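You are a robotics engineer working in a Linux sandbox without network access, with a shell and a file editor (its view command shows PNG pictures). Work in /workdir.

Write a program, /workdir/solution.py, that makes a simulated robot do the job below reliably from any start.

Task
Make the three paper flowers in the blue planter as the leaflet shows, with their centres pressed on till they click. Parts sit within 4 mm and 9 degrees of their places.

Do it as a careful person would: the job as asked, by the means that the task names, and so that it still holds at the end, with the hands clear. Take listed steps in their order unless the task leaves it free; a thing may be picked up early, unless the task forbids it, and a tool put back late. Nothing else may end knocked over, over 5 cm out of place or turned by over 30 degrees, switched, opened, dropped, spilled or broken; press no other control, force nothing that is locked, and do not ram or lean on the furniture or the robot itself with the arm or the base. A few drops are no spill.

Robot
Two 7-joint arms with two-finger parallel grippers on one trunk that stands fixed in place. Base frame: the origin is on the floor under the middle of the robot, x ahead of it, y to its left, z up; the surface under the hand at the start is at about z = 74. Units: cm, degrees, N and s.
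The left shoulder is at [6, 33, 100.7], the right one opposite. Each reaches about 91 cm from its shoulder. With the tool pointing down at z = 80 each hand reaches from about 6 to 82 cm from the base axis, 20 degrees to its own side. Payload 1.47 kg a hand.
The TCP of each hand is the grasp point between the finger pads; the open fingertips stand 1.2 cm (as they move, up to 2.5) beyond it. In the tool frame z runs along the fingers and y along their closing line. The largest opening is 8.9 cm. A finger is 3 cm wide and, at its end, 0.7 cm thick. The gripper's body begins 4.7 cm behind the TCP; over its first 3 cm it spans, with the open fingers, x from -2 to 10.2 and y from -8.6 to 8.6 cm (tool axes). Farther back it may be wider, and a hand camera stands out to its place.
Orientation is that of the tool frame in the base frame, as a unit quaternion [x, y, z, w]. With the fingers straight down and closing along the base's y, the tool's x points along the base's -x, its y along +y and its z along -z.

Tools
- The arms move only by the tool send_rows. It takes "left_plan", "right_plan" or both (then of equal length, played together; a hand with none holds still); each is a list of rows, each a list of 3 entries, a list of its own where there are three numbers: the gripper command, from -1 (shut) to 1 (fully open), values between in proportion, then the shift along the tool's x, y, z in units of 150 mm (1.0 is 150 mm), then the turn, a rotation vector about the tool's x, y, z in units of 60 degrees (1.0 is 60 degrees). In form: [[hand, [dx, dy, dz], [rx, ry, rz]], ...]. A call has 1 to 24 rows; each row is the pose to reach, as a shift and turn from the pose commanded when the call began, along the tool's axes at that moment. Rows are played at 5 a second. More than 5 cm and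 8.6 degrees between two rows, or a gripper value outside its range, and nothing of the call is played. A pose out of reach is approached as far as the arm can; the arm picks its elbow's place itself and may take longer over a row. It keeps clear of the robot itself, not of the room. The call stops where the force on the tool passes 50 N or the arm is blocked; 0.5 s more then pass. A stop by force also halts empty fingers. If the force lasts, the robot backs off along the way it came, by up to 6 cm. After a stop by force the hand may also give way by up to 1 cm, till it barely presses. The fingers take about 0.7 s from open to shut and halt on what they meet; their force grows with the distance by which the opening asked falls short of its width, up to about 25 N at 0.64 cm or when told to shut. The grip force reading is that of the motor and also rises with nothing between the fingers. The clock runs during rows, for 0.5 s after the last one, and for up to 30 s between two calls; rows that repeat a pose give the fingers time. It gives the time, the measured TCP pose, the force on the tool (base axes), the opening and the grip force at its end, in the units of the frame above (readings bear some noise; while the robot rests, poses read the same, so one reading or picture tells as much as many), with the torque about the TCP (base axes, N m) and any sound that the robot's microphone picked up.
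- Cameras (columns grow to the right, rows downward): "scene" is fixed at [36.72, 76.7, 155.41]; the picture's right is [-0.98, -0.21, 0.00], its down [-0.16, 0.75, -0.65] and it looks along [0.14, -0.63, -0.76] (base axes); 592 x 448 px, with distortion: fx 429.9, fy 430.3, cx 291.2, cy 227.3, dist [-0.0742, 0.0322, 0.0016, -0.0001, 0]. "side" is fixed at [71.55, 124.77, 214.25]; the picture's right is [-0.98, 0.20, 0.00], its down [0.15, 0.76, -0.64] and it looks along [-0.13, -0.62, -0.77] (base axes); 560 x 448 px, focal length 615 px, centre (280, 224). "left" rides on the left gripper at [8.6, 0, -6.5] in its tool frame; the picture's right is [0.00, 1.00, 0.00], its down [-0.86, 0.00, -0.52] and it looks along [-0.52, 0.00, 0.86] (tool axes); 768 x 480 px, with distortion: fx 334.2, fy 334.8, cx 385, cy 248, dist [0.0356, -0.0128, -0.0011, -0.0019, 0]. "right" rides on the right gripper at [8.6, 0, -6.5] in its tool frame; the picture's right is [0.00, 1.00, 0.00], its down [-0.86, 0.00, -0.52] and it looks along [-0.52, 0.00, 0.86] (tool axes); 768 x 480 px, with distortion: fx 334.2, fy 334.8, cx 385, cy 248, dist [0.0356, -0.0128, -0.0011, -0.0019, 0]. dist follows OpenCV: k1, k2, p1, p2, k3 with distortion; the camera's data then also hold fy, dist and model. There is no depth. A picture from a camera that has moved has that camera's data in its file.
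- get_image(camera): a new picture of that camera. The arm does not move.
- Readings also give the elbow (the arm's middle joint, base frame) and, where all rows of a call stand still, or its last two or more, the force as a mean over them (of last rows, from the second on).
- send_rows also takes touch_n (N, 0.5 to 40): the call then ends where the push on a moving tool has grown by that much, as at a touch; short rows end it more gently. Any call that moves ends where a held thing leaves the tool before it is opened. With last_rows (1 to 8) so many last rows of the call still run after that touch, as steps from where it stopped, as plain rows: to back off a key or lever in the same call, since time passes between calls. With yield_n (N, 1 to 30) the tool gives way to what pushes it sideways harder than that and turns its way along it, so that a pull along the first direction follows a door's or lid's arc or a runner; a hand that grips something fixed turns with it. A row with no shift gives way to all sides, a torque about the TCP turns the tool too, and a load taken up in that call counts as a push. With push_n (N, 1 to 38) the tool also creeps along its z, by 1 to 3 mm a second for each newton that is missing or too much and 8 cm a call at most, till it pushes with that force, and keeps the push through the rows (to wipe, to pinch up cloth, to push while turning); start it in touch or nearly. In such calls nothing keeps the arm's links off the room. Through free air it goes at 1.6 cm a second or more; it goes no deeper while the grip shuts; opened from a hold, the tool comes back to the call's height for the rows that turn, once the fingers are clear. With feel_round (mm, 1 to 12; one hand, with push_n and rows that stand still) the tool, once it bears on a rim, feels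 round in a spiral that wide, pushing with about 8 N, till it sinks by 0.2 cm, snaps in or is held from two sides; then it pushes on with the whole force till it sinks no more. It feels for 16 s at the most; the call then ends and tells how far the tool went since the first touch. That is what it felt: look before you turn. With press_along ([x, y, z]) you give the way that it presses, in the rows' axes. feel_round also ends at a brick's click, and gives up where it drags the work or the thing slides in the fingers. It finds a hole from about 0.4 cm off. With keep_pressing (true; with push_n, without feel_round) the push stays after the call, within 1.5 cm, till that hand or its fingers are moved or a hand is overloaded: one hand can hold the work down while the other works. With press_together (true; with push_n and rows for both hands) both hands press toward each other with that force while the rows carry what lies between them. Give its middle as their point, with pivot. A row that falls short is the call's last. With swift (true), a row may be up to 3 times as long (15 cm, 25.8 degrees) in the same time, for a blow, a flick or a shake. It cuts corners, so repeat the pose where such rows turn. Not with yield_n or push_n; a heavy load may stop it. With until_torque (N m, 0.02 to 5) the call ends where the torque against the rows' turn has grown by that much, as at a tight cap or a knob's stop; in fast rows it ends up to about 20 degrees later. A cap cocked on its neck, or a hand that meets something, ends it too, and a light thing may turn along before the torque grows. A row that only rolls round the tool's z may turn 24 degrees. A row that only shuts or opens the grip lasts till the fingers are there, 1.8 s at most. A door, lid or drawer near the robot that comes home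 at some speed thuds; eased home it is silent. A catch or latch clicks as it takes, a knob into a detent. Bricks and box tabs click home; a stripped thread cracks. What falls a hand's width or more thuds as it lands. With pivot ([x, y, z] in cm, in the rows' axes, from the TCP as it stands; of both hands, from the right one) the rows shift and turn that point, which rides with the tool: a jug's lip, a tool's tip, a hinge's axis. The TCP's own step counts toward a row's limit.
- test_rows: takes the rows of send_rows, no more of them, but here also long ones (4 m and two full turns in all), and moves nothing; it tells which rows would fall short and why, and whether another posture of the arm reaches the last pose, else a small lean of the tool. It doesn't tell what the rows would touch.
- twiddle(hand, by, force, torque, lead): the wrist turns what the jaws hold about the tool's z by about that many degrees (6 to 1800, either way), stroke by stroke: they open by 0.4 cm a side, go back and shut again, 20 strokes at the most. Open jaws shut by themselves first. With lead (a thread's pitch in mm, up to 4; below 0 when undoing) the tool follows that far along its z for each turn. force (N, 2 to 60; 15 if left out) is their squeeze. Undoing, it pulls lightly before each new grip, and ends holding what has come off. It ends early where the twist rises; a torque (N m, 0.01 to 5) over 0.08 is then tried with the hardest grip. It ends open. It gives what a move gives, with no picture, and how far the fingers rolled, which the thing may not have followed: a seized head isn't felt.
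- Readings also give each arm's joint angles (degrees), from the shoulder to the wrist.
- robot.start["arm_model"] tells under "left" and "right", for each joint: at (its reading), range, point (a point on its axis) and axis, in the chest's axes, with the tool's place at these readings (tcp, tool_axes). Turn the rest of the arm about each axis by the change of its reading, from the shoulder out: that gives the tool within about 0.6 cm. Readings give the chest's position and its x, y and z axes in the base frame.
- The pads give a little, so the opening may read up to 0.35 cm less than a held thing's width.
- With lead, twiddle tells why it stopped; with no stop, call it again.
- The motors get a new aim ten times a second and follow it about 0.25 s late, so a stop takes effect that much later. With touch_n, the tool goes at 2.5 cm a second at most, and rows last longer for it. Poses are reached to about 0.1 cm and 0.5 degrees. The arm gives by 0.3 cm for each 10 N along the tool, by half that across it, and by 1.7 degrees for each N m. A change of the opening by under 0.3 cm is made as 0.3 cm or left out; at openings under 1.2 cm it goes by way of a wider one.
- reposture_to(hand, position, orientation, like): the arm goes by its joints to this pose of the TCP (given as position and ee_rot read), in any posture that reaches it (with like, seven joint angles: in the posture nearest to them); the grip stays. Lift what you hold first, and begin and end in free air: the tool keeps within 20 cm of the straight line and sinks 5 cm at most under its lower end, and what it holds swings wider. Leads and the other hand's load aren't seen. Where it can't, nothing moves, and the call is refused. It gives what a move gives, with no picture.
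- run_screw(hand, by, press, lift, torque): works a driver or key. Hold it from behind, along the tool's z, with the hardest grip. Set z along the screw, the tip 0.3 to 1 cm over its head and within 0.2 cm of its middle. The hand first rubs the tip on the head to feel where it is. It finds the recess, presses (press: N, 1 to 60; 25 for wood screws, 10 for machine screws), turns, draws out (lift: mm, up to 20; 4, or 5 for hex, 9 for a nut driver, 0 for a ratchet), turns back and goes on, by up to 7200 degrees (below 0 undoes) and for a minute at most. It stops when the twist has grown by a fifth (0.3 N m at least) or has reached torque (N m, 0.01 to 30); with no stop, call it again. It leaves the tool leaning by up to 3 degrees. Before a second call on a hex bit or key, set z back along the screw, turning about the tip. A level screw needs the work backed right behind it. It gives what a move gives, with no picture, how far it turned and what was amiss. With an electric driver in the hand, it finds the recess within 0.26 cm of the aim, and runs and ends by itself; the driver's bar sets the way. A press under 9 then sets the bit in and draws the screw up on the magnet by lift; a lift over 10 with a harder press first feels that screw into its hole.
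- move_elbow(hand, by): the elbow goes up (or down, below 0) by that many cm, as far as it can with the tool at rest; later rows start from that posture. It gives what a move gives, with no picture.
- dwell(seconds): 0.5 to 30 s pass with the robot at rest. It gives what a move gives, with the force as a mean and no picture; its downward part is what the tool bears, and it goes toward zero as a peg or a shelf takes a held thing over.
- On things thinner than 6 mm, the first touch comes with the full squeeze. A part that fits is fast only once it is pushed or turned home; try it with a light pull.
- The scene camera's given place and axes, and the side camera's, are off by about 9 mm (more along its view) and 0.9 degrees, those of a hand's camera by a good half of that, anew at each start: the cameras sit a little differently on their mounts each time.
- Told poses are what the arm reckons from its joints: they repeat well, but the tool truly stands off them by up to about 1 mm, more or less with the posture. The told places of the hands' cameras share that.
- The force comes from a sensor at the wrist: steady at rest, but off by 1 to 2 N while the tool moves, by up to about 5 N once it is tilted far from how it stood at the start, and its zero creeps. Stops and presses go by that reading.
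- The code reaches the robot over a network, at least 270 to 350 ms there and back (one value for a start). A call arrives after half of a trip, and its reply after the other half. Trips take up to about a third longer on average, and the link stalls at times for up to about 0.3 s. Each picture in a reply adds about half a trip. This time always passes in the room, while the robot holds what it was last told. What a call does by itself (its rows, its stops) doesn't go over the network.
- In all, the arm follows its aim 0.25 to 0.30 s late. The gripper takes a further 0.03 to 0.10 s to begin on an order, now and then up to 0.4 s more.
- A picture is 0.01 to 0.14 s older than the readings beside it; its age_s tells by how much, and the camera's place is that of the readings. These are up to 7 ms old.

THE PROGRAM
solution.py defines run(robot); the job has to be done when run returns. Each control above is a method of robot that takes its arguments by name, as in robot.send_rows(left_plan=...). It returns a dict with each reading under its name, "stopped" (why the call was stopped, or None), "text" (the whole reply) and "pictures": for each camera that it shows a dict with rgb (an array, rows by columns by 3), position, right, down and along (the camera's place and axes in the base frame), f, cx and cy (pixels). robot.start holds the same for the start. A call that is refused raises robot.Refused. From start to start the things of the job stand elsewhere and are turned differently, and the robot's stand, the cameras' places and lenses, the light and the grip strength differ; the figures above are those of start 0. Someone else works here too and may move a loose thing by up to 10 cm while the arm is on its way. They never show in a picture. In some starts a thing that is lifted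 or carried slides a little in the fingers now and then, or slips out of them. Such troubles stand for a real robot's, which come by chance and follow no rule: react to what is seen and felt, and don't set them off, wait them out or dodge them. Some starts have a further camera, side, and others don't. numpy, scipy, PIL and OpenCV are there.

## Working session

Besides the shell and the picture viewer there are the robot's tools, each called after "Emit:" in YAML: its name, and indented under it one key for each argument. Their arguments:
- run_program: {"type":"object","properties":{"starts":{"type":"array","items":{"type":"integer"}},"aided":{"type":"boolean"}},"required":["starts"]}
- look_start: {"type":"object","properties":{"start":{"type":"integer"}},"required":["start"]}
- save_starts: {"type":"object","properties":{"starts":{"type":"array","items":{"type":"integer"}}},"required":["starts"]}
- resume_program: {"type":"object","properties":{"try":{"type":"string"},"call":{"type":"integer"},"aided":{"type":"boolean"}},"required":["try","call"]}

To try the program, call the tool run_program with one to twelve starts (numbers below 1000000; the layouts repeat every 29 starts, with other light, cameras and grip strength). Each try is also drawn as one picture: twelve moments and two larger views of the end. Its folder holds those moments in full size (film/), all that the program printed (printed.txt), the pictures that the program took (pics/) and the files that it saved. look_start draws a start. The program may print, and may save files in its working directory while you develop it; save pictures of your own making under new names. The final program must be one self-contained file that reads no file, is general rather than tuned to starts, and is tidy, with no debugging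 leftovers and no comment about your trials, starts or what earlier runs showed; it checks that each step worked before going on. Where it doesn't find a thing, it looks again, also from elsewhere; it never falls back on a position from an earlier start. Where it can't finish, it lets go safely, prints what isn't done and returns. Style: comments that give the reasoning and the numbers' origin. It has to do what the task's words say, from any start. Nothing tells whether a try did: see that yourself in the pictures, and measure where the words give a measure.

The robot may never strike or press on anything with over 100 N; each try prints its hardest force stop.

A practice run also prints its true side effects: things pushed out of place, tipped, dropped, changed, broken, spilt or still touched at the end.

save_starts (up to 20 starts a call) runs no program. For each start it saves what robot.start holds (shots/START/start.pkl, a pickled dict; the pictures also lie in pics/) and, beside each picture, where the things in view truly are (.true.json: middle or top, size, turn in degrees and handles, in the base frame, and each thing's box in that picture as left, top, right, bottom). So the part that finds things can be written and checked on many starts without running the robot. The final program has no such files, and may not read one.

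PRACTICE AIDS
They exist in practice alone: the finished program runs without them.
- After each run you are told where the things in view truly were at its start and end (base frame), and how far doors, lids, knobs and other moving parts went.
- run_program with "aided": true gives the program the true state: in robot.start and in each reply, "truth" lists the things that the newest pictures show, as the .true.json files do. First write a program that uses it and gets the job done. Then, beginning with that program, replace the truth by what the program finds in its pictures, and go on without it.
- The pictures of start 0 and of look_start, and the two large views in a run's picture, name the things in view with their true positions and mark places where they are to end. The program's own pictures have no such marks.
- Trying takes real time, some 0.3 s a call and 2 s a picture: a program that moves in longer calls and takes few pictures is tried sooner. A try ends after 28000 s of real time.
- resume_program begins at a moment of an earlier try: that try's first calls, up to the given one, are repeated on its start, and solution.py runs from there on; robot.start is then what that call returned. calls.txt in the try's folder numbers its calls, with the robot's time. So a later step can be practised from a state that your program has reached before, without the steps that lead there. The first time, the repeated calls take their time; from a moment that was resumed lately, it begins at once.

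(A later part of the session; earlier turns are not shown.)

View /workdir/w/a.png

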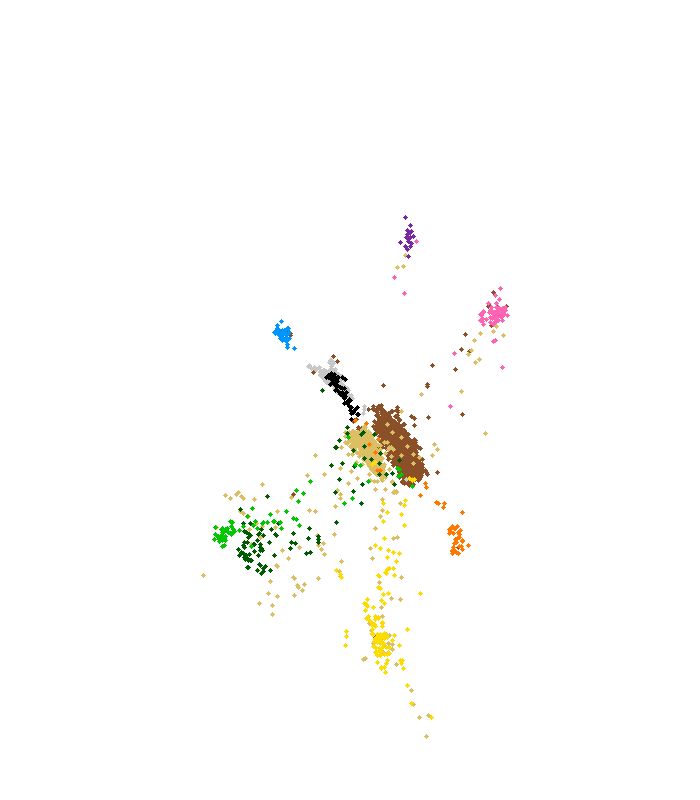

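```bash
cd /workdir; ls; ls w; cat w/xlib.py
```

```text
pics
runs
shots
solution.py
start0
w
a.png
cal1.py
calib3.py
col1.py
e1.py
e2.py
e3.py
e4.py
e5.py
e6.py
e7.py
m0.png
m1.png
montage.py
rect.py
top.png
truth.py
xlib.py
import numpy as np, cv2, pickle
from scipy.spatial.transform import Rotation as Rot
np.set_printoptions(precision=3, suppress=True, linewidth=160)
DOWN=np.diag([-1.,1.,-1.])
def ori(yaw=0,pitch=0,roll=0):
    # pitch>0: fingers point away from the camera side
    return Rot.from_euler('z',yaw,degrees=True).as_matrix()@Rot.from_euler('y',-pitch,degrees=True).as_matrix()@Rot.from_euler('x',roll,degrees=True).as_matrix()@DOWN
def rod(v): return cv2.Rodrigues(np.asarray(v,float))[0]
def rvec(R): return Rot.from_matrix(R).as_rotvec()
class Kin:
    def __init__(s,start,h):
        m=start['arm_model'][h]; C=np.array(start['chest axes']).T; c=np.array(start['chest position'])
        s.at=np.array(m['at']); s.pt=np.array(m['point'])@C.T+c; s.ax=np.array(m['axis'])@C.T; s.ax/=np.linalg.norm(s.ax,axis=1)[:,None]
        s.tcp=C@m['tcp']+c; s.R=Rot.from_matrix(C@np.array(m['tool_axes']).T).as_matrix(); s.rng=np.array(m['range']); s.sh=s.pt[0]; s.sg=1 if h=='right' else -1
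    def fk(s,q):
        R=np.eye(3); t=np.zeros(3); P=[];A=[]
        for i in range(7):
            P.append(R@s.pt[i]+t); A.append(R@s.ax[i])
            r=rod(s.ax[i]*np.radians(q[i]-s.at[i])); t=t+R@(s.pt[i]-r@s.pt[i]); R=R@r
        return R@s.tcp+t,R@s.R,np.array(P),np.array(A)
    def ik(s,p,R):
        w=p-24.7*R[:,2]-s.sh; az=np.degrees(np.arctan2(w[1],w[0]))
        q=np.array([s.sg*az,15,0,85,0,70,0.]); free=[0,1,3,4,5,6]
        R0=s.fk(q)[1]; A=s.fk(q)[3]; d=R0.T@R; q[6]=np.degrees(np.arctan2(d[1,0]-d[0,1],d[0,0]+d[1,1]))*np.sign(A[6]@R0[:,2])
        for _ in range(40):
            t,Rt,P,A=s.fk(q); e=np.r_[p-t,20*rvec(R@Rt.T)]
            if np.abs(e).max()<0.01: q[6]=(q[6]+180)%360-180; return q
            J=np.vstack([np.cross(A,t-P).T,20*A.T])[:,free]
            dq=np.degrees(np.linalg.solve(J.T@J+0.3*np.eye(6),J.T@e)); q[free]+=dq*min(1,20/np.abs(dq).max())
            q[3]=max(q[3],12)
        return None
class X:
    verbose=False
    def __init__(s,robot):
        s.r=robot; s.last=robot.start; s.g={h:(1.0 if robot.start[h+'_finger_gap']>8 else -1.0) for h in('left','right')}; s.log=[]
        s.k={h:Kin(robot.start,h) for h in s.g}
    def pose(s,h):
        return np.array(s.last[h+'_position'],float),Rot.from_quat(s.last[h+'_ee_rot']).as_matrix()
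    def up(s,r):
        s.last={**s.last,**r}; return r
    def follow(s,h,path,hold=0,**kw):
        while path:
            p0,R0=s.pose(h); part,path=path[:24-hold],path[24-hold:]
            rows=[[s.g[h],list(map(float,R0.T@(p-p0)/15)),list(map(float,np.degrees(rvec(R0.T@R))/60))] for p,R in part] 
            rows+=[rows[-1]]*hold
            r=s.up(s.r.send_rows(**{h+'_plan':rows},**kw))
            if r['stopped']: break
        return r
    def move(s,h,p=None,R=None,g=None,step=3.0,astep=7.0,hold=0,**kw):
        p0,R0=s.pose(h)
        p=p0 if p is None else np.array(p,float); R=R0 if R is None else R
        if g is not None: s.g[h]=g
        w=rvec(R0.T@R)
        n=max(1,int(np.ceil(max(np.linalg.norm(p-p0)/step,np.degrees(np.linalg.norm(w))/astep))))
        return s.follow(h,[(p0+(p-p0)*t,R0@rod(w*t)) for t in np.arange(1,n+1)/n],hold,**kw)
    def go(s,h,p,R):
        k=s.k[h]; p=np.array(p,float); p0,R0=s.pose(h); q1=k.ik(p,R); q0=k.ik(p0,R0)
        if q1 is None or abs(q1[6])>172: print('NOIK',h,p,q1); return None
        j7=s.last[h+'_joint angles'][6]; q0[6]+=360*round((j7-q0[6])/360)
        c=np.cross(R0[:,2],R[:,2]); sw=c/max(np.linalg.norm(c),1e-9)*np.arctan2(np.linalg.norm(c),R0[:,2]@R[:,2])
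        d=(rod(sw)@R0).T@R; phi=np.arctan2(d[1,0],d[0,0])
        dq=q1-q0; want=np.radians(k.sg*(dq[6]+dq[4]*0.5-dq[0]))
        phi+=2*np.pi*round((want-phi)/2/np.pi)
        n=max(1,int(np.ceil(max(np.linalg.norm(p-p0)/4,np.degrees(np.hypot(phi,np.linalg.norm(sw)))/7.5))))
        path=[(p0+(p-p0)*t,rod(sw*t)@R0@rod([0,0,phi*t])) for t in np.arange(1,n+1)/n]
        while path:
            r=s.follow(h,path[:22]); path=path[22:]
        if s.verbose: print('go',h,p,'want',q1.round(),'got',s.last[h+'_joint angles'],'E',s.last[h+'_elbow'],k.fk(q1)[2][3].round(1),'err',(s.pose(h)[0]-p).round(2))
        return r
    def grip(s,h,gap,n=1):
        s.g[h]=float(np.clip(gap/8.9*2-1,-1,1))
        return s.up(s.r.send_rows(**{h+'_plan':[[s.g[h],[0,0,0],[0,0,0]]]*n}))
    def pic(s,c,tag=''):
        r=s.up(s.r.get_image(camera=c)); P=r['pictures'][c]
        s.log.append(dict(tag=tag,cam=c,P=P,r={k:v for k,v in s.last.items() if k not in('pictures','arm_model')}))
        return P
    def save(s): pickle.dump(s.log,open('log.pkl','wb'))
    def show(s,h,tag=''):
        L=s.last; print(tag,h,L[h+'_position'],'F',L[h+'_force'],'T',L[h+'_torque'],'gap',L[h+'_finger_gap'],L[h+'_grasp_force'],'t',L['clock'])
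CAM=np.array([8.6,0,-6.5]); ALONG=np.array([-0.517,0,0.856])
def look_pose(target,R,d):
    return np.array(target,float)-R@(CAM+ALONG*d)
def rp(x,h,p,R):
    k=x.k[h]; p=np.array(p,float); q=k.ik(p,R)
    if q is None or abs(q[6])>172: print('NOIK',h,p,q); return None
    t=x.last['clock']
    try: r=x.up(x.r.reposture_to(hand=h,position=list(map(float,p)),orientation=list(map(float,Rot.from_matrix(R).as_quat())),like=list(map(float,q))))
    except x.r.Refused as e: print('REFUSED',h,p,e); return None
    if x.verbose or r['stopped']: print('rp',h,p,'dq',(np.array(r[h+'_joint angles'])-q).round(),'err',(x.pose(h)[0]-p).round(2),np.degrees(rvec(x.pose(h)[1]@R.T)).round(1),'dt',round(r['clock']-t,1),r['stopped'])
    return r
```

```bash
cd /workdir; cat w/rect.py w/montage.py w/truth.py w/cal1.py w/calib3.py w/col1.py; cat w/e7.py
```

```text
import numpy as np, cv2, pickle, json
def load(path):
    P=json.load(open(path+'.json')); P={k:(np.array(v) if isinstance(v,list) else v) for k,v in P.items()}
    P['rgb']=cv2.imread(path+'.png')[:,:,::-1].copy(); return P
def proj(P,X):
    X=np.asarray(X,float); d=X-P['position']; z=d@P['along']; x=d@P['right']/z; y=d@P['down']/z
    k1,k2,p1,p2,k3=P.get('dist',np.zeros(5)); r2=x*x+y*y; f=1+k1*r2+k2*r2*r2+k3*r2**3
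    xd=x*f+2*p1*x*y+p2*(r2+2*x*x); yd=y*f+p1*(r2+2*y*y)+2*p2*x*y
    return np.stack([P['f']*xd+P['cx'],P.get('fy',P['f'])*yd+P['cy']],-1)
def ray(P,uv):
    K=np.array([[P['f'],0,P['cx']],[0,P.get('fy',P['f']),P['cy']],[0,0,1]])
    n=cv2.undistortPoints(np.array(uv,float).reshape(-1,1,2),K,np.array(P.get('dist',np.zeros(5)),float)).reshape(-1,2)
    return n[:,:1]*P['right']+n[:,1:]*P['down']+P['along']
def onz(P,uv,z):
    d=ray(P,uv); return P['position']+d*((z-P['position'][2])/d[:,2:])
import cv2, numpy as np, sys
def montage(files, cols, out, scale=1.0, labels=None):
    ims=[cv2.imread(f) if isinstance(f,str) else f for f in files]
    ims=[cv2.resize(i,None,fx=scale,fy=scale,interpolation=cv2.INTER_AREA if scale<1 else cv2.INTER_CUBIC) for i in ims]
    h=max(i.shape[0] for i in ims); w=max(i.shape[1] for i in ims)
    rows=(len(ims)+cols-1)//cols
    M=np.zeros((rows*h,cols*w,3),np.uint8)
    for k,i in enumerate(ims):
        r,c=divmod(k,cols); M[r*h:r*h+i.shape[0],c*w:c*w+i.shape[1]]=i
        if labels: cv2.putText(M,str(labels[k]),(c*w+4,r*h+18),0,0.6,(0,255,0),2)
    cv2.imwrite(out,M)
import json,glob
def truth(s):
    T=[]
    for f in sorted(glob.glob(f'/workdir/shots/{s}/pics/*.true.json')):
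        for t in json.load(open(f))['things']:
            if not any(u['name']==t['name'] and u['centre']==t['centre'] for u in T): T.append(t)
    return sorted(T,key=lambda t:t['name'])
if __name__=='__main__':
    ab={'flower planter':'PL','short stem':'ss','tall stem':'TS','leaf pair':'lf','large petal ring':'LR','small petal ring':'sr','flower centre':'c'}
    for s in range(29):
        print(s,' | '.join(f"{ab.get(t['name'],t['name'])} {t['centre'][0]:.0f},{t['centre'][1]:.0f},{t['centre'][2]}"+(f" y{t['yaw']:.0f}" if ab.get(t['name']) in('PL','lf') else '')+(f" T{t['tilt']}" if t['tilt'] else '') for t in truth(s)))
from xlib import *
from rect import *
from scipy.optimize import least_squares
import sys
L=pickle.load(open('../runs/008_start3/log.pkl','rb'))
def hole(P,X):
    uv=proj(P,X); g=P['rgb'][...,2].astype(float)
    u,v=uv.round().astype(int)
    if not(30<u<738 and 30<v<450): return None
    w=g[v-28:v+29,u-28:u+29]; bg=np.median(w); m=(w<0.6*bg).astype(np.uint8)
    n,lab,st,c=cv2.connectedComponentsWithStats(m)
    best=[i for i in range(1,n) if 60<st[i,4]<900 and st[i,0]>0 and st[i,1]>0 and st[i,0]+st[i,2]<57 and st[i,1]+st[i,3]<57]
    if not best: return None
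    i=min(best,key=lambda i:np.hypot(*(c[i]-28)))
    mm=cv2.dilate((lab==i).astype(np.uint8),np.ones((5,5)))>0
    ring=cv2.dilate(mm.astype(np.uint8),np.ones((3,3)))>0; bg=np.median(w[ring&~mm])
    a=np.clip((0.85*bg-w)/(0.4*bg),0,1)*mm; yy,xx=np.mgrid[:57,:57]
    return np.array([(a*xx).sum()/a.sum()+u-28,(a*yy).sum()/a.sum()+v-28]),a.sum()
H0=np.array([[53.5,4.5+d,78.7] for d in(-8.8,0,8.8)])
RC=np.array([[0,1,0],[-0.8562,0,-0.5166],[-0.5166,0,0.8562]]).T
for h in('right','left'):
    E=[e for e in L if e['cam']==h and e['tag']=='cal']+[e for e in L if e['cam']==h and e['tag']=='fing'][:1]
    obs=[(e,i,hole(e['P'],H0[i])) for e in E for i in range(3)]; obs=[o for o in obs if o[2] is not None]
    for mode in('cam','tool','toolpos'):
        def cam(e,t):
            P=dict(e['P']); Rc=np.array([P['right'],P['down'],P['along']]).T; pc=P['position']
            if mode!='cam':
                R=Rot.from_quat(e['r'][h+'_ee_rot']).as_matrix()
                if mode=='toolpos': R=Rc@RC.T
                Rc=R@RC; pc=np.array(e['r'][h+'_position'])+R@CAM
            P['position']=pc+Rc@RC.T@t[:3]; Rc=Rc@rod(t[3:6]); P['right'],P['down'],P['along']=Rc.T; return P
        def f(t):
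            H=t[6:9]+np.outer([-1,0,1],[np.sin(t[9]),np.cos(t[9]),0])*t[10]
            return np.concatenate([proj(cam(e,t),H[i])-o[0] for e,i,o in obs])
        r=least_squares(f,np.r_[np.zeros(6),H0[1],0,8.8])
        cov=np.linalg.inv(r.jac.T@r.jac)*np.mean(r.fun**2)
        print(h,mode,len(obs),'rms',np.sqrt(np.mean(r.fun**2)).round(2),r.x[:3],np.degrees(r.x[3:6]),r.x[6:],'\n   sd',np.sqrt(np.diag(cov)))
    dia=[2*np.sqrt(o[1]/np.pi/abs((lambda d:d[2]/np.linalg.norm(d))(H0[i]-e['P']['position']))*((H0[i]-e['P']['position'])@e['P']['along'])**3/np.linalg.norm(H0[i]-e['P']['position']))/334.5 for e,i,o in obs]
    print('dia',np.median(dia))
from xlib import *
from rect import *
RC=np.array([[0,1,0],[-0.8562,0,-0.5166],[-0.5166,0,0.8562]]).T
CAL={'right':np.r_[-0.599,0.065,-0.308,np.radians([-0.275,0.956,0.584])],'left':np.r_[-0.179,0.154,-0.177,np.radians([-0.571,0.14,-0.224])]}
def fix(e):
    t=CAL[e['cam']]; P=dict(e['P']); Rc=np.array([P['right'],P['down'],P['along']]).T
    P['position']=P['position']+Rc@RC.T@t[:3]; Rc=Rc@rod(t[3:6]); P['right'],P['down'],P['along']=Rc.T; return P
def slab(P,o,u,v,ur,vr,S=80,grid=True):
    a,b=np.meshgrid(np.arange(ur[0],ur[1],1/S),np.arange(vr[1],vr[0],-1/S))
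    uv=proj(P,np.array(o)+a[...,None]*np.array(u)+b[...,None]*np.array(v)).astype(np.float32)
    im=cv2.remap(P['rgb'][:,:,::-1].copy(),uv[...,0],uv[...,1],cv2.INTER_CUBIC)
    im=np.clip(255*(im/255.)**0.7,0,255).astype(np.uint8)
    if grid:
        for i in np.arange(np.ceil(ur[0]),ur[1],1):
            for j in np.arange(np.ceil(vr[0]),vr[1],1): cv2.drawMarker(im,(int((i-ur[0])*S),int((vr[1]-j)*S)),(255,0,0) if i or j else (0,0,255),0,8)
    return im
import numpy as np, cv2, pickle
from rect import *
from truth import truth
np.set_printoptions(precision=2,suppress=True,linewidth=150)
D={}
def chroma(c): c=np.log(np.asarray(c,float)+4); return np.stack([c[...,0]-c[...,1],c[...,2]-c[...,1],c[...,1]],-1)
for s in range(29):
  T=truth(s); ts=[t for t in T if t['name']=='tall stem'][0]['centre']
  for h in('left','right'):
    P=load(f'../shots/{s}/pics/000_{h}'); im=cv2.GaussianBlur(P['rgb'].astype(np.float32),(0,0),0.8)
    def samp(X):
        uv=proj(P,X).round().astype(int); ok=(uv[:,0]>2)&(uv[:,0]<765)&(uv[:,1]>2)&((uv[:,1]<310)|((abs(uv[:,0]-385)<110)&(uv[:,1]<470))); uv=uv[ok]
        return chroma(im[uv[:,1],uv[:,0]])
    rng=np.random.default_rng(0)
    tab=samp(np.c_[rng.uniform(ts[0]-50,ts[0]-36,800),rng.uniform(ts[1]-70,ts[1]+30,800),np.full(800,74)]); ref=np.median(tab,0)
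    D.setdefault('ref',[]).append(ref[None]); D.setdefault('table',[]).append(tab[:60]-ref)
    D.setdefault('board',[]).append(samp(np.c_[rng.uniform(ts[0]-24,ts[0],60),rng.choice([ts[1]+4.5,ts[1]-39],60),np.full(60,74.8)])-ref)
    D.setdefault('paper',[]).append(samp(np.c_[np.full(30,ts[0]+7.3),rng.uniform(ts[1]-40,ts[1]-3,30),np.full(30,75.6)])-ref)
    for t in T:
        c=np.array(t['centre']); n=t['name']; y=np.radians(t['yaw'])
        if t['tilt']>5: continue
        if 'ring' in n: k=8 if 'large' in n else 6; a=y+np.arange(k)*2*np.pi/k; X=c+np.c_[np.cos(a),np.sin(a),0*a]*(2.2 if k==8 else 1.8)
        elif 'leaf' in n: X=c+np.outer([-2.3,2.3],[np.cos(y),np.sin(y),0])
        elif 'centre' in n: X=c[None]+[0,0,.2]
        elif 'planter' in n: X=c+[0,0,2.35]+np.outer([-5,-3,3,5],[np.cos(y),np.sin(y),0])
        else: X=c+np.outer([-1,0,1],[0,0,1]); n='stem'
        v=samp(X)-ref
        if not len(v): continue
        v=np.median(v,0)[None]
        if 'large' in n: n='purple' if v[0,0]<0.05 and v[0,1]>0.6 else 'pink'
        if 'small' in n: n='white' if v[0,1]>0.1 else 'orange'
        D.setdefault(n,[]).append(v)
im=np.full((800,700,3),255,np.uint8); cols={'table':(40,80,140),'board':(100,190,220),'paper':(200,200,200),'pink':(180,100,255),'purple':(160,40,120),'white':(0,0,0),'orange':(0,120,255),'leaf pair':(0,200,0),'stem':(0,90,0),'flower centre':(0,220,255),'flower planter':(255,150,0)}
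for n,v in D.items():
    v=np.concatenate(v); print(f'{n:15}',len(v),np.median(v,0),np.percentile(v,5,0),np.percentile(v,95,0))
    if n in cols:
        for a in v: cv2.circle(im,(int(400+a[0]*300),int(450-a[1]*300)),2,cols[n],-1)
cv2.imwrite('a.png',im)
def tr(x,name,near):
    T=[t for t in x.last['truth'] if t['name']==name]
    t=min(T,key=lambda t:np.linalg.norm(np.array(t['centre'][:2])-near[:2])); print('   truth',name,t['centre'],t['yaw'],t['tilt'],t['foot_top_z']); return t
def true_tcp(x,h,P):
    Rc=np.array([P['right'],P['down'],P['along']]).T; R=Rc@np.array([[0,1,0],[-0.8562,0,-0.5166],[-0.5166,0,0.8562]])
    return P['position']-R@CAM
def txt(r): print('   ',r['stopped'],[l for l in r['text'].split('\n') if not any(l.startswith(k) for k in('left','right','chest','clock','truth'))][:3])

def txt(r): print('   ',(r['stopped'] or '')[:20],[l[:90] for l in r['text'].split('\n') if not any(l.startswith(k) for k in('left','right','chest','clock','truth','stopped'))][:3],[k for k in r if not any(k.startswith(j) for j in('left','right','chest','clock','truth','stopped','text','pictures'))])
COR=np.array([-1.3,0,2.5])
def pick(x,h,name,xy,z,R,w,op,up,G=COR):
    o=R@G
    rp(x,h,np.array([xy[0],xy[1],up])-o,R); x.grip(h,op); hov=np.array([0,0,6 if 'stem' in name else 2.5])
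    x.move(h,np.array([xy[0],xy[1],z])+hov-o,R); P=x.pic(h,'pre '+name); t=tr(x,name,np.array(xy)); e=true_tcp(x,h,P)-x.pose(h)[0]; print('  e',e)
    p=np.array([*t['centre'][:2],z])-e-o
    x.move(h,p+hov,R); r=x.move(h,p,R,step=0.4,touch_n=2); print('down: G z',(x.pose(h)[0]+o+e)[2]-t['foot_top_z'][0]); txt(r)
    if r['stopped']: x.move(h,x.pose(h)[0]+[0,0,0.05])
    r=x.grip(h,w-0.6,2); x.show(h,'shut'); txt(r)
    x.move(h,p+[0,0,5],R,step=1.0); x.show(h,'lift'); x.move(h,np.array([xy[0],xy[1],up])-o,R)
    return t
def place(x,h,name,xy,z0,z1,R,up,op,f=3,press=0,G=COR):
    o=R@G
    rp(x,h,np.array([xy[0],xy[1],up])-o,R); x.move(h,np.array([xy[0],xy[1],z0])-o,R); P=x.pic(h,'held '+name); t=tr(x,name,np.array(xy)); e=true_tcp(x,h,P)-x.pose(h)[0]; print('  e',e)
    p=x.pose(h)[0]; d=np.array(xy)-t['centre'][:2]
    if np.abs(d).max()>2: print('LOST'); return
    p[:2]+=d
    x.move(h,p,R); r=x.move(h,[p[0],p[1],z1-o[2]],R,step=0.3,touch_n=f); x.show(h,'placed'); txt(r)
    x.pic(h,'placed '+name); tr(x,name,np.array(xy))
    r=x.grip(h,op,2); txt(r); x.move(h,[p[0],p[1],up-o[2]],R,step=1.5); x.pic(h,'after '+name); return tr(x,name,np.array(xy))

def run(robot):
    print([k for k in robot.start if k in('arm_model','truth','pictures')])
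    st=pickle.load(open('/workdir/shots/3/start.pkl','rb')); robot.start={**st,**robot.start}
    x=X(robot); x.g['right']=-0.4; x.pic('scene'); H=[53.5,4.55]; top=92.8
    pick(x,'right','flower centre',[61,-9.4],74.3,ori(250,-30),2.1,3.4,100)
    t=place(x,'right','flower centre',H,top+1.2,top-1.5,ori(210,-30),100,3.2)
    rp(x,'right',[H[0],H[1],100],ori(210,0)); x.grip('right',0.0)
    r=x.move('right',[H[0],H[1],top+1],step=0.4,touch_n=2); x.show('right','touch'); txt(r)
    for f in (5,10,15,20,28,36):
        r=x.up(x.r.send_rows(right_plan=[[-1,[0,0,0],[0,0,0]]]*8,push_n=f)); x.show('right','push'); txt(r); x.pic('right'); tr(x,'flower centre',np.array(H))
    x.move('right',[H[0],H[1],100]); x.pic('right','end'); tr(x,'flower centre',np.array(H))
    for t in x.last['truth']:
        if np.hypot(t['centre'][0]-H[0],t['centre'][1]-H[1])<1: print(t['name'],t['centre'],t['yaw'],t['tilt'],t['foot_top_z'])
    x.save()
```

```bash
cd /workdir/w; python truth.py; ls ../shots/3 ../shots/3/pics; cat ../shots/3/pics/000_left.true.json | head -c 1500; ls ../runs
```

```text
0 c 67,7,74.8 | c 62,-6,75.6 | c 71,-6,75.6 | PL 57,13,76.3 y-81 | LR 42,37,74.7 | LR 76,44,75.5 | LR 58,47,75.5 | lf 50,-23,75.4 y-21 T27 | lf 88,-17,74.7 y-79 | lf 66,-33,74.7 y154 | ss 55,34,81.6 | ss 66,34,81.6 | sr 62,-17,75.4 | sr 44,-10,74.6 | sr 74,-12,75.4 | TS 76,34,83.6
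1 c 49,-9,75.6 | c 62,1,74.8 | c 68,-9,75.6 | PL 53,10,76.3 y-82 | LR 44,41,75.0 T14 | LR 70,35,75.5 | LR 58,42,75.6 T2 | lf 45,-38,74.7 y164 | lf 61,-30,75.5 y11 | lf 74,-29,75.5 y-77 | ss 50,28,81.6 | ss 60,28,81.6 | sr 60,-20,75.4 | sr 38,-14,74.6 | sr 70,-20,75.4 | TS 71,28,83.6
2 c 62,-2,75.2 T28 | c 64,11,74.8 | c 71,25,74.8 | PL 56,12,76.3 y-86 | LR 43,34,74.7 | LR 76,44,75.5 | LR 52,47,75.6 T2 | lf 63,-26,75.5 y-54 | lf 68,-35,74.7 y-121 | lf 78,-28,75.2 y-77 T20 | ss 55,34,81.6 | ss 66,34,81.6 | sr 70,-10,75.4 | sr 57,-10,75.4 | sr 79,-14,75.4 | TS 76,34,83.6
3 c 61,-9,74.8 | c 60,-1,74.8 | c 70,8,74.8 | PL 54,4,76.3 y-90 | LR 46,32,75.5 | LR 71,34,75.5 | LR 60,34,75.5 | lf 44,-35,75.0 y40 T19 | lf 52,-44,74.7 y-24 | lf 56,-36,75.5 y179 | ss 50,24,81.6 | ss 60,24,81.6 | sr 56,-20,75.4 | sr 46,-27,75.4 | sr 68,-25,75.5 T2 | TS 71,24,83.6
4 c 63,-1,74.8 | c 61,-10,74.8 T180 | c 67,14,74.8 | PL 55,3,76.3 y-88 | LR 47,32,75.5 | LR 71,34,75.5 | LR 60,34,75.5 | lf 55,-39,74.9 y92 T13 | lf 65,-34,75.5 y172 | lf 86,-29,74.7 y130 | ss 50,24,81.6 | ss 60,24,81.6 | sr 58,-25,75.5 T2 | sr 40,-28,74.6 | sr 68,-24,75.4 | TS 71,24,83.6
5 c 50,-13,74.8 | c 47,-8,74.8 | c 64,-20,75.6 | PL 57,-3,76.3 y-96 | LR 40,29,74.7 | LR 71,30,75.5 | LR 52,32,75.5 | lf 55,-39,75.5 y-156 | lf 67,-47,74.7 y-35 | lf 83,-32,74.7 y-36 | ss 50,18,81.6 | ss 60,18,81.6 | sr 58,-31,75.4 | sr 47,-28,75.4 | sr 69,-28,75.4 | TS 71,18,83.6
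6 c 60,-7,75.6 | c 47,-5,74.8 | c 74,2,74.8 | PL 61,13,76.3 y-87 | LR 48,41,75.3 T26 | LR 74,42,75.6 T2 | LR 60,41,75.5 | lf 59,-30,74.7 y-88 T2 | lf 67,-32,74.7 y-127 | lf 89,-23,74.7 y93 | ss 54,33,81.6 | ss 64,33,81.6 | sr 68,-18,75.4 | sr 52,-14,75.4 | sr 76,-21,75.5 T3 | TS 75,34,83.6
7 c 65,10,74.8 | c 65,0,74.8 | c 72,12,74.8 | PL 57,13,76.3 y-92 | LR 51,46,75.5 | LR 76,44,75.5 | LR 66,44,75.5 | lf 49,-29,74.8 y-125 T7 | lf 61,-32,74.7 y148 | lf 72,-33,74.7 y-174 | ss 55,34,81.6 | ss 66,34,81.6 | sr 60,-15,75.4 | sr 39,-14,74.6 | sr 80,-13,75.4 | TS 76,34,83.6
8 c 62,-19,75.6 | c 68,-7,74.8 | c 69,-13,74.8 | PL 59,-4,76.3 y-88 | LR 55,30,75.5 | LR 76,30,75.5 | LR 66,30,75.5 | lf 51,-49,74.7 y-97 | lf 72,-37,75.5 y174 | lf 68,-48,74.7 y39 | ss 55,18,81.6 | ss 66,18,81.6 | sr 61,-26,75.4 | sr 44,-25,74.6 | sr 80,-31,75.4 | TS 76,18,83.6
9 c 61,-12,75.6 | c 63,-0,74.8 | c 71,-8,75.6 | PL 50,8,76.3 y-67 | LR 46,36,75.5 | LR 70,35,75.5 | LR 60,40,75.5 | lf 42,-38,74.7 y-37 | lf 53,-38,74.7 y-87 | lf 66,-39,74.7 y12 | ss 50,28,81.6 | ss 60,28,81.6 | sr 60,-20,75.4 | sr 46,-21,75.4 | sr 73,-25,75.4 | TS 71,28,83.6
10 c 59,0,74.8 | c 58,-8,75.6 | c 72,6,74.8 | PL 50,7,76.3 y-99 | LR 37,32,74.7 | LR 71,40,75.5 | LR 60,40,75.5 | lf 84,-29,74.7 y12 | lf 59,-29,75.5 y126 | lf 49,-37,74.7 y-155 | ss 50,28,81.6 | ss 60,28,81.6 | sr 56,-19,75.4 | sr 39,-19,74.6 | sr 70,-14,75.4 | TS 71,28,83.6
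11 c 60,-23,75.6 | c 52,-13,74.8 | c 77,-20,74.8 | PL 61,-7,76.3 y-94 | LR 42,19,74.7 | LR 76,21,75.5 T1 | LR 61,24,75.5 | lf 63,-54,74.7 y-109 | lf 53,-48,75.1 y36 T29 | lf 78,-46,75.5 y72 | ss 55,14,81.6 | ss 66,14,81.6 | sr 66,-32,75.4 | sr 56,-33,75.4 | sr 78,-37,75.4 | TS 76,14,83.6
12 c 53,-15,74.8 | c 66,-16,74.8 | c 70,-3,74.8 | PL 58,-7,76.3 y-90 | LR 43,23,74.7 | LR 76,24,75.5 | LR 66,24,75.5 | lf 69,-53,74.7 y96 | lf 61,-51,74.7 y140 | lf 71,-42,75.5 y-89 | ss 55,14,81.6 | ss 66,14,81.6 | sr 62,-34,75.4 | sr 48,-34,74.6 | sr 80,-33,75.4 | TS 76,14,83.6
13 c 58,-16,75.6 | c 65,-13,75.6 | c 74,-5,74.8 | PL 61,4,76.3 y-75 | LR 53,32,75.5 | LR 76,34,75.5 | LR 66,34,75.5 | lf 53,-36,75.5 y-89 | lf 92,-26,74.7 y-171 | lf 74,-42,74.7 y-136 | ss 55,24,81.6 | ss 66,24,81.6 | sr 68,-25,75.4 T1 | sr 50,-27,75.1 T28 | sr 76,-26,75.4 | TS 76,24,83.6
14 c 56,-7,75.6 | c 52,-5,75.6 | c 72,12,74.8 | PL 58,13,76.3 y-90 | LR 41,35,74.7 | LR 76,44,75.5 | LR 66,44,75.5 | lf 84,-16,74.7 y47 | lf 66,-33,74.7 y106 | lf 45,-22,74.7 y-95 | ss 55,34,81.6 | ss 66,34,81.6 | sr 66,-16,75.4 | sr 57,-19,75.4 | sr 76,-16,75.4 | TS 76,34,83.6
15 c 52,-22,75.6 | c 68,-5,74.8 | c 76,-5,74.8 | PL 57,-2,76.3 y-85 | LR 43,21,74.7 | LR 76,30,75.5 | LR 66,30,75.5 | lf 50,-40,74.8 y-88 T12 | lf 58,-38,75.5 y76 | lf 80,-40,75.5 y-162 | ss 55,18,81.6 | ss 66,18,81.6 | sr 66,-30,75.4 | sr 43,-30,74.6 | sr 76,-28,75.5 T2 | TS 76,18,83.6
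16 c 54,-13,75.6 | c 60,-5,74.8 | c 72,9,74.8 | PL 52,3,76.3 y-89 | LR 49,32,75.5 | LR 70,33,75.5 | LR 60,33,75.5 | lf 40,-37,74.7 y-138 | lf 58,-45,74.7 y-105 | lf 82,-30,74.7 y-46 | ss 49,21,81.6 | ss 60,22,81.6 | sr 58,-21,75.4 | sr 39,-24,74.6 | sr 70,-26,75.4 | TS 71,22,83.6
17 c 62,1,74.8 | c 62,-6,74.8 | c 67,12,74.8 | PL 50,3,76.3 y-94 | LR 37,26,74.7 | LR 71,34,75.5 | LR 61,31,75.5 | lf 56,-32,75.5 y176 | lf 67,-50,74.7 y-10 | lf 79,-32,74.7 y-114 | ss 50,24,81.6 | ss 60,24,81.6 | sr 55,-23,75.4 | sr 40,-28,74.6 | sr 68,-22,75.4 | TS 71,24,83.6
18 c 66,-10,74.8 | c 66,-16,74.8 | c 68,-3,74.8 | PL 58,-7,76.3 y-90 | LR 52,25,75.6 T3 | LR 76,24,75.5 | LR 66,24,75.5 | lf 46,-50,74.7 y-152 | lf 70,-44,75.5 y-28 | lf 70,-55,74.7 y20 | ss 55,14,81.6 | ss 66,14,81.6 | sr 70,-35,75.4 | sr 49,-32,74.8 T14 | sr 78,-33,75.4 | TS 76,14,83.6
19 c 59,-6,74.8 | c 48,-12,75.6 | c 71,18,74.8 | PL 54,9,76.3 y-103 | LR 37,32,74.7 | LR 71,40,75.5 | LR 55,41,75.5 | lf 50,-28,75.5 y-180 | lf 36,-34,74.7 y111 | lf 58,-37,74.7 y-158 | ss 50,28,81.6 | ss 60,28,81.6 | sr 64,-22,75.4 | sr 46,-22,75.4 | sr 70,-20,75.4 | TS 71,28,83.6
20 c 71,-5,74.8 | c 69,-16,75.6 | c 72,14,74.8 | PL 63,4,76.3 y-95 | LR 56,34,75.5 | LR 81,34,75.5 | LR 70,34,75.5 | lf 60,-38,74.9 y170 T13 | lf 50,-41,74.7 y81 | lf 76,-42,74.7 y129 | ss 60,24,81.6 | ss 70,24,81.6 | sr 73,-23,75.4 | sr 47,-22,74.6 | sr 84,-22,75.4 | TS 81,24,83.6
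21 c 56,-9,75.6 | c 55,-13,75.6 | c 68,-10,75.6 | PL 56,9,76.3 y-100 | LR 35,38,74.7 | LR 70,36,75.5 | LR 60,40,75.5 | lf 55,-28,75.5 y-152 | lf 57,-44,74.7 y133 | lf 72,-37,74.7 y23 | ss 50,28,81.6 | ss 60,28,81.6 | sr 63,-18,75.4 | sr 39,-16,74.6 | sr 75,-22,75.4 | TS 71,28,83.6
22 c 60,-6,74.8 | c 46,-22,75.6 | c 66,-2,74.8 | PL 50,-0,76.3 y-83 | LR 41,20,74.7 | LR 71,30,75.5 | LR 61,26,75.5 | lf 60,-38,75.5 y172 | lf 87,-30,74.7 y144 | lf 81,-38,74.7 y23 | ss 50,18,81.6 | ss 60,18,81.6 | sr 60,-30,75.4 | sr 36,-25,74.6 | sr 70,-28,75.4 | TS 71,18,83.6
23 c 52,10,74.8 | c 51,-8,75.6 | c 72,21,74.8 | PL 59,14,76.3 y-97 | LR 46,36,74.7 | LR 75,41,75.5 | LR 60,47,75.5 | lf 39,-22,74.7 y101 | lf 76,-35,74.7 y-126 | lf 63,-36,74.7 y128 | ss 55,34,81.6 | ss 66,34,81.6 | sr 67,-17,75.5 T3 | sr 45,-17,74.6 | sr 78,-15,75.5 T3 | TS 76,34,83.6
24 c 41,-25,74.8 | c 63,-18,74.8 | c 71,2,74.8 | PL 52,-8,76.3 y-85 | LR 36,16,74.7 | LR 71,24,75.5 | LR 60,24,75.5 | lf 37,-45,74.7 y102 | lf 87,-39,74.7 y143 | lf 66,-54,74.7 y-177 | ss 50,14,81.6 | ss 60,14,81.6 | sr 58,-33,75.4 | sr 45,-36,75.1 T31 | sr 68,-40,75.4 | TS 71,14,83.6
25 c 50,-19,75.6 | c 60,-10,74.8 | c 72,-9,74.8 | PL 51,-2,76.3 y-75 | LR 38,20,74.7 | LR 73,27,75.6 T2 | LR 60,30,75.5 | lf 54,-43,75.2 y-91 T20 | lf 71,-43,75.0 y5 T30 | lf 46,-50,74.7 y-155 | ss 50,18,81.6 | ss 60,18,81.6 | sr 65,-30,75.4 | sr 48,-26,75.4 | sr 73,-27,75.4 | TS 71,18,83.6
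26 c 40,-6,74.8 | c 62,11,74.8 | c 65,19,74.8 | PL 55,12,76.3 y-91 | LR 36,36,74.7 | LR 71,44,75.5 | LR 54,41,75.5 | lf 39,-23,74.7 y53 | lf 61,-38,74.7 y69 | lf 81,-14,74.7 y164 | ss 50,34,81.6 | ss 60,34,81.6 | sr 63,-16,75.4 | sr 47,-16,75.4 | sr 70,-16,75.4 | TS 71,34,83.6
27 c 62,-9,74.8 | c 60,1,74.8 | c 61,13,74.8 | PL 50,2,76.3 y-87 | LR 37,35,74.7 | LR 72,32,75.6 T3 | LR 60,32,75.6 T4 | lf 46,-34,75.5 y135 | lf 77,-34,75.1 y4 T17 | lf 54,-45,74.7 y148 | ss 50,24,81.6 | ss 60,24,81.6 | sr 62,-28,75.4 | sr 38,-21,74.6 | sr 73,-24,75.4 | TS 71,24,83.6
28 c 47,-3,74.8 | c 53,-16,75.6 | c 65,5,74.8 | PL 54,2,76.3 y-89 | LR 49,31,75.5 | LR 73,31,75.5 | LR 60,34,75.5 | lf 84,-26,74.7 y-23 | lf 56,-46,74.7 y162 | lf 78,-34,74.8 y178 T9 | ss 50,24,81.6 | ss 60,24,81.6 | sr 57,-24,75.4 | sr 44,-21,74.9 T16 | sr 66,-29,75.4 | TS 71,24,83.6
../shots/3:
pics
start.pkl

../shots/3/pics:
000_left.json
000_left.png
000_left.true.json
000_right.json
000_right.png
000_right.true.json
000_scene.json
000_scene.png
000_scene.true.json
000_side.json
000_side.png
000_side.true.json
{"time_s": 0.0, "things": [{"name": "flower planter", "centre": [53.5, 4.5, 76.3], "size": [24.0, 5.4, 4.7], "yaw": -90.0, "tilt": 0, "foot_top_z": [74.0, 78.7], "box": [119, 218, 374, 284]}, {"name": "short stem", "centre": [49.9, 23.5, 81.6], "size": [1.8, 1.8, 13.6], "yaw": 90.0, "tilt": 0, "foot_top_z": [74.8, 88.4], "box": [437, 221, 469, 300]}, {"name": "leaf pair", "centre": [44.4, -35.0, 75.0], "size": [8.0, 2.2, 1.4], "yaw": 40.0, "tilt": 19, "foot_top_z": [73.1, 77.0]}, {"name": "large petal ring", "centre": [45.8, 32.5, 75.5], "size": [7.6, 7.6, 1.5], "yaw": 123.0, "tilt": 0, "foot_top_z": [74.8, 76.3], "box": [501, 142, 581, 218]}, {"name": "small petal ring", "centre": [56.3, -20.0, 75.4], "size":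 [5.4, 4.9, 1.3], "yaw": -40.0, "tilt": 0, "foot_top_z": [74.8, 76.1], "box": [11, 248, 67, 288]}, {"name": "tall stem", "centre": [71.1, 23.5, 83.6], "size": [1.8, 1.8, 17.6], "yaw": 90.0, "tilt": 0, "foot_top_z": [74.8, 92.4], "box": [423, 366, 448, 497]}, {"name": "leaf pair", "centre": [51.5, -44.2, 74.7], "size": [8.0, 2.2, 1.4], "yaw": -24.0, "tilt": 0, "foot_top_z": [74.0, 75.3]}, {"name": "large petal ring", "centre": [71.1, 34.5, 75.5], "size": [7.6, 7.6, 1.5], "yaw": 90.0, "tilt": 0, "foot_top_z": [74.8, 76.3], "box": [480, 341, 517, 379]}, {"name": "small petal ring", "centre": [45.8, -26.7, 75.4], "size": [5.4, 4.9, 1.3], "yaw": -13.0, "tilt": 0, "foot_top_z": [74.8, 76.1]}, {"name": "short stem", "centre": [60.5, 23.5, 81.6], "size": [1.8, 1.8, 13.6], "yaw":003_start4
004_start0
005_start0
006_start0
007_start0
008_start3
009_start3
010_start3
011_start3
012_start3
```

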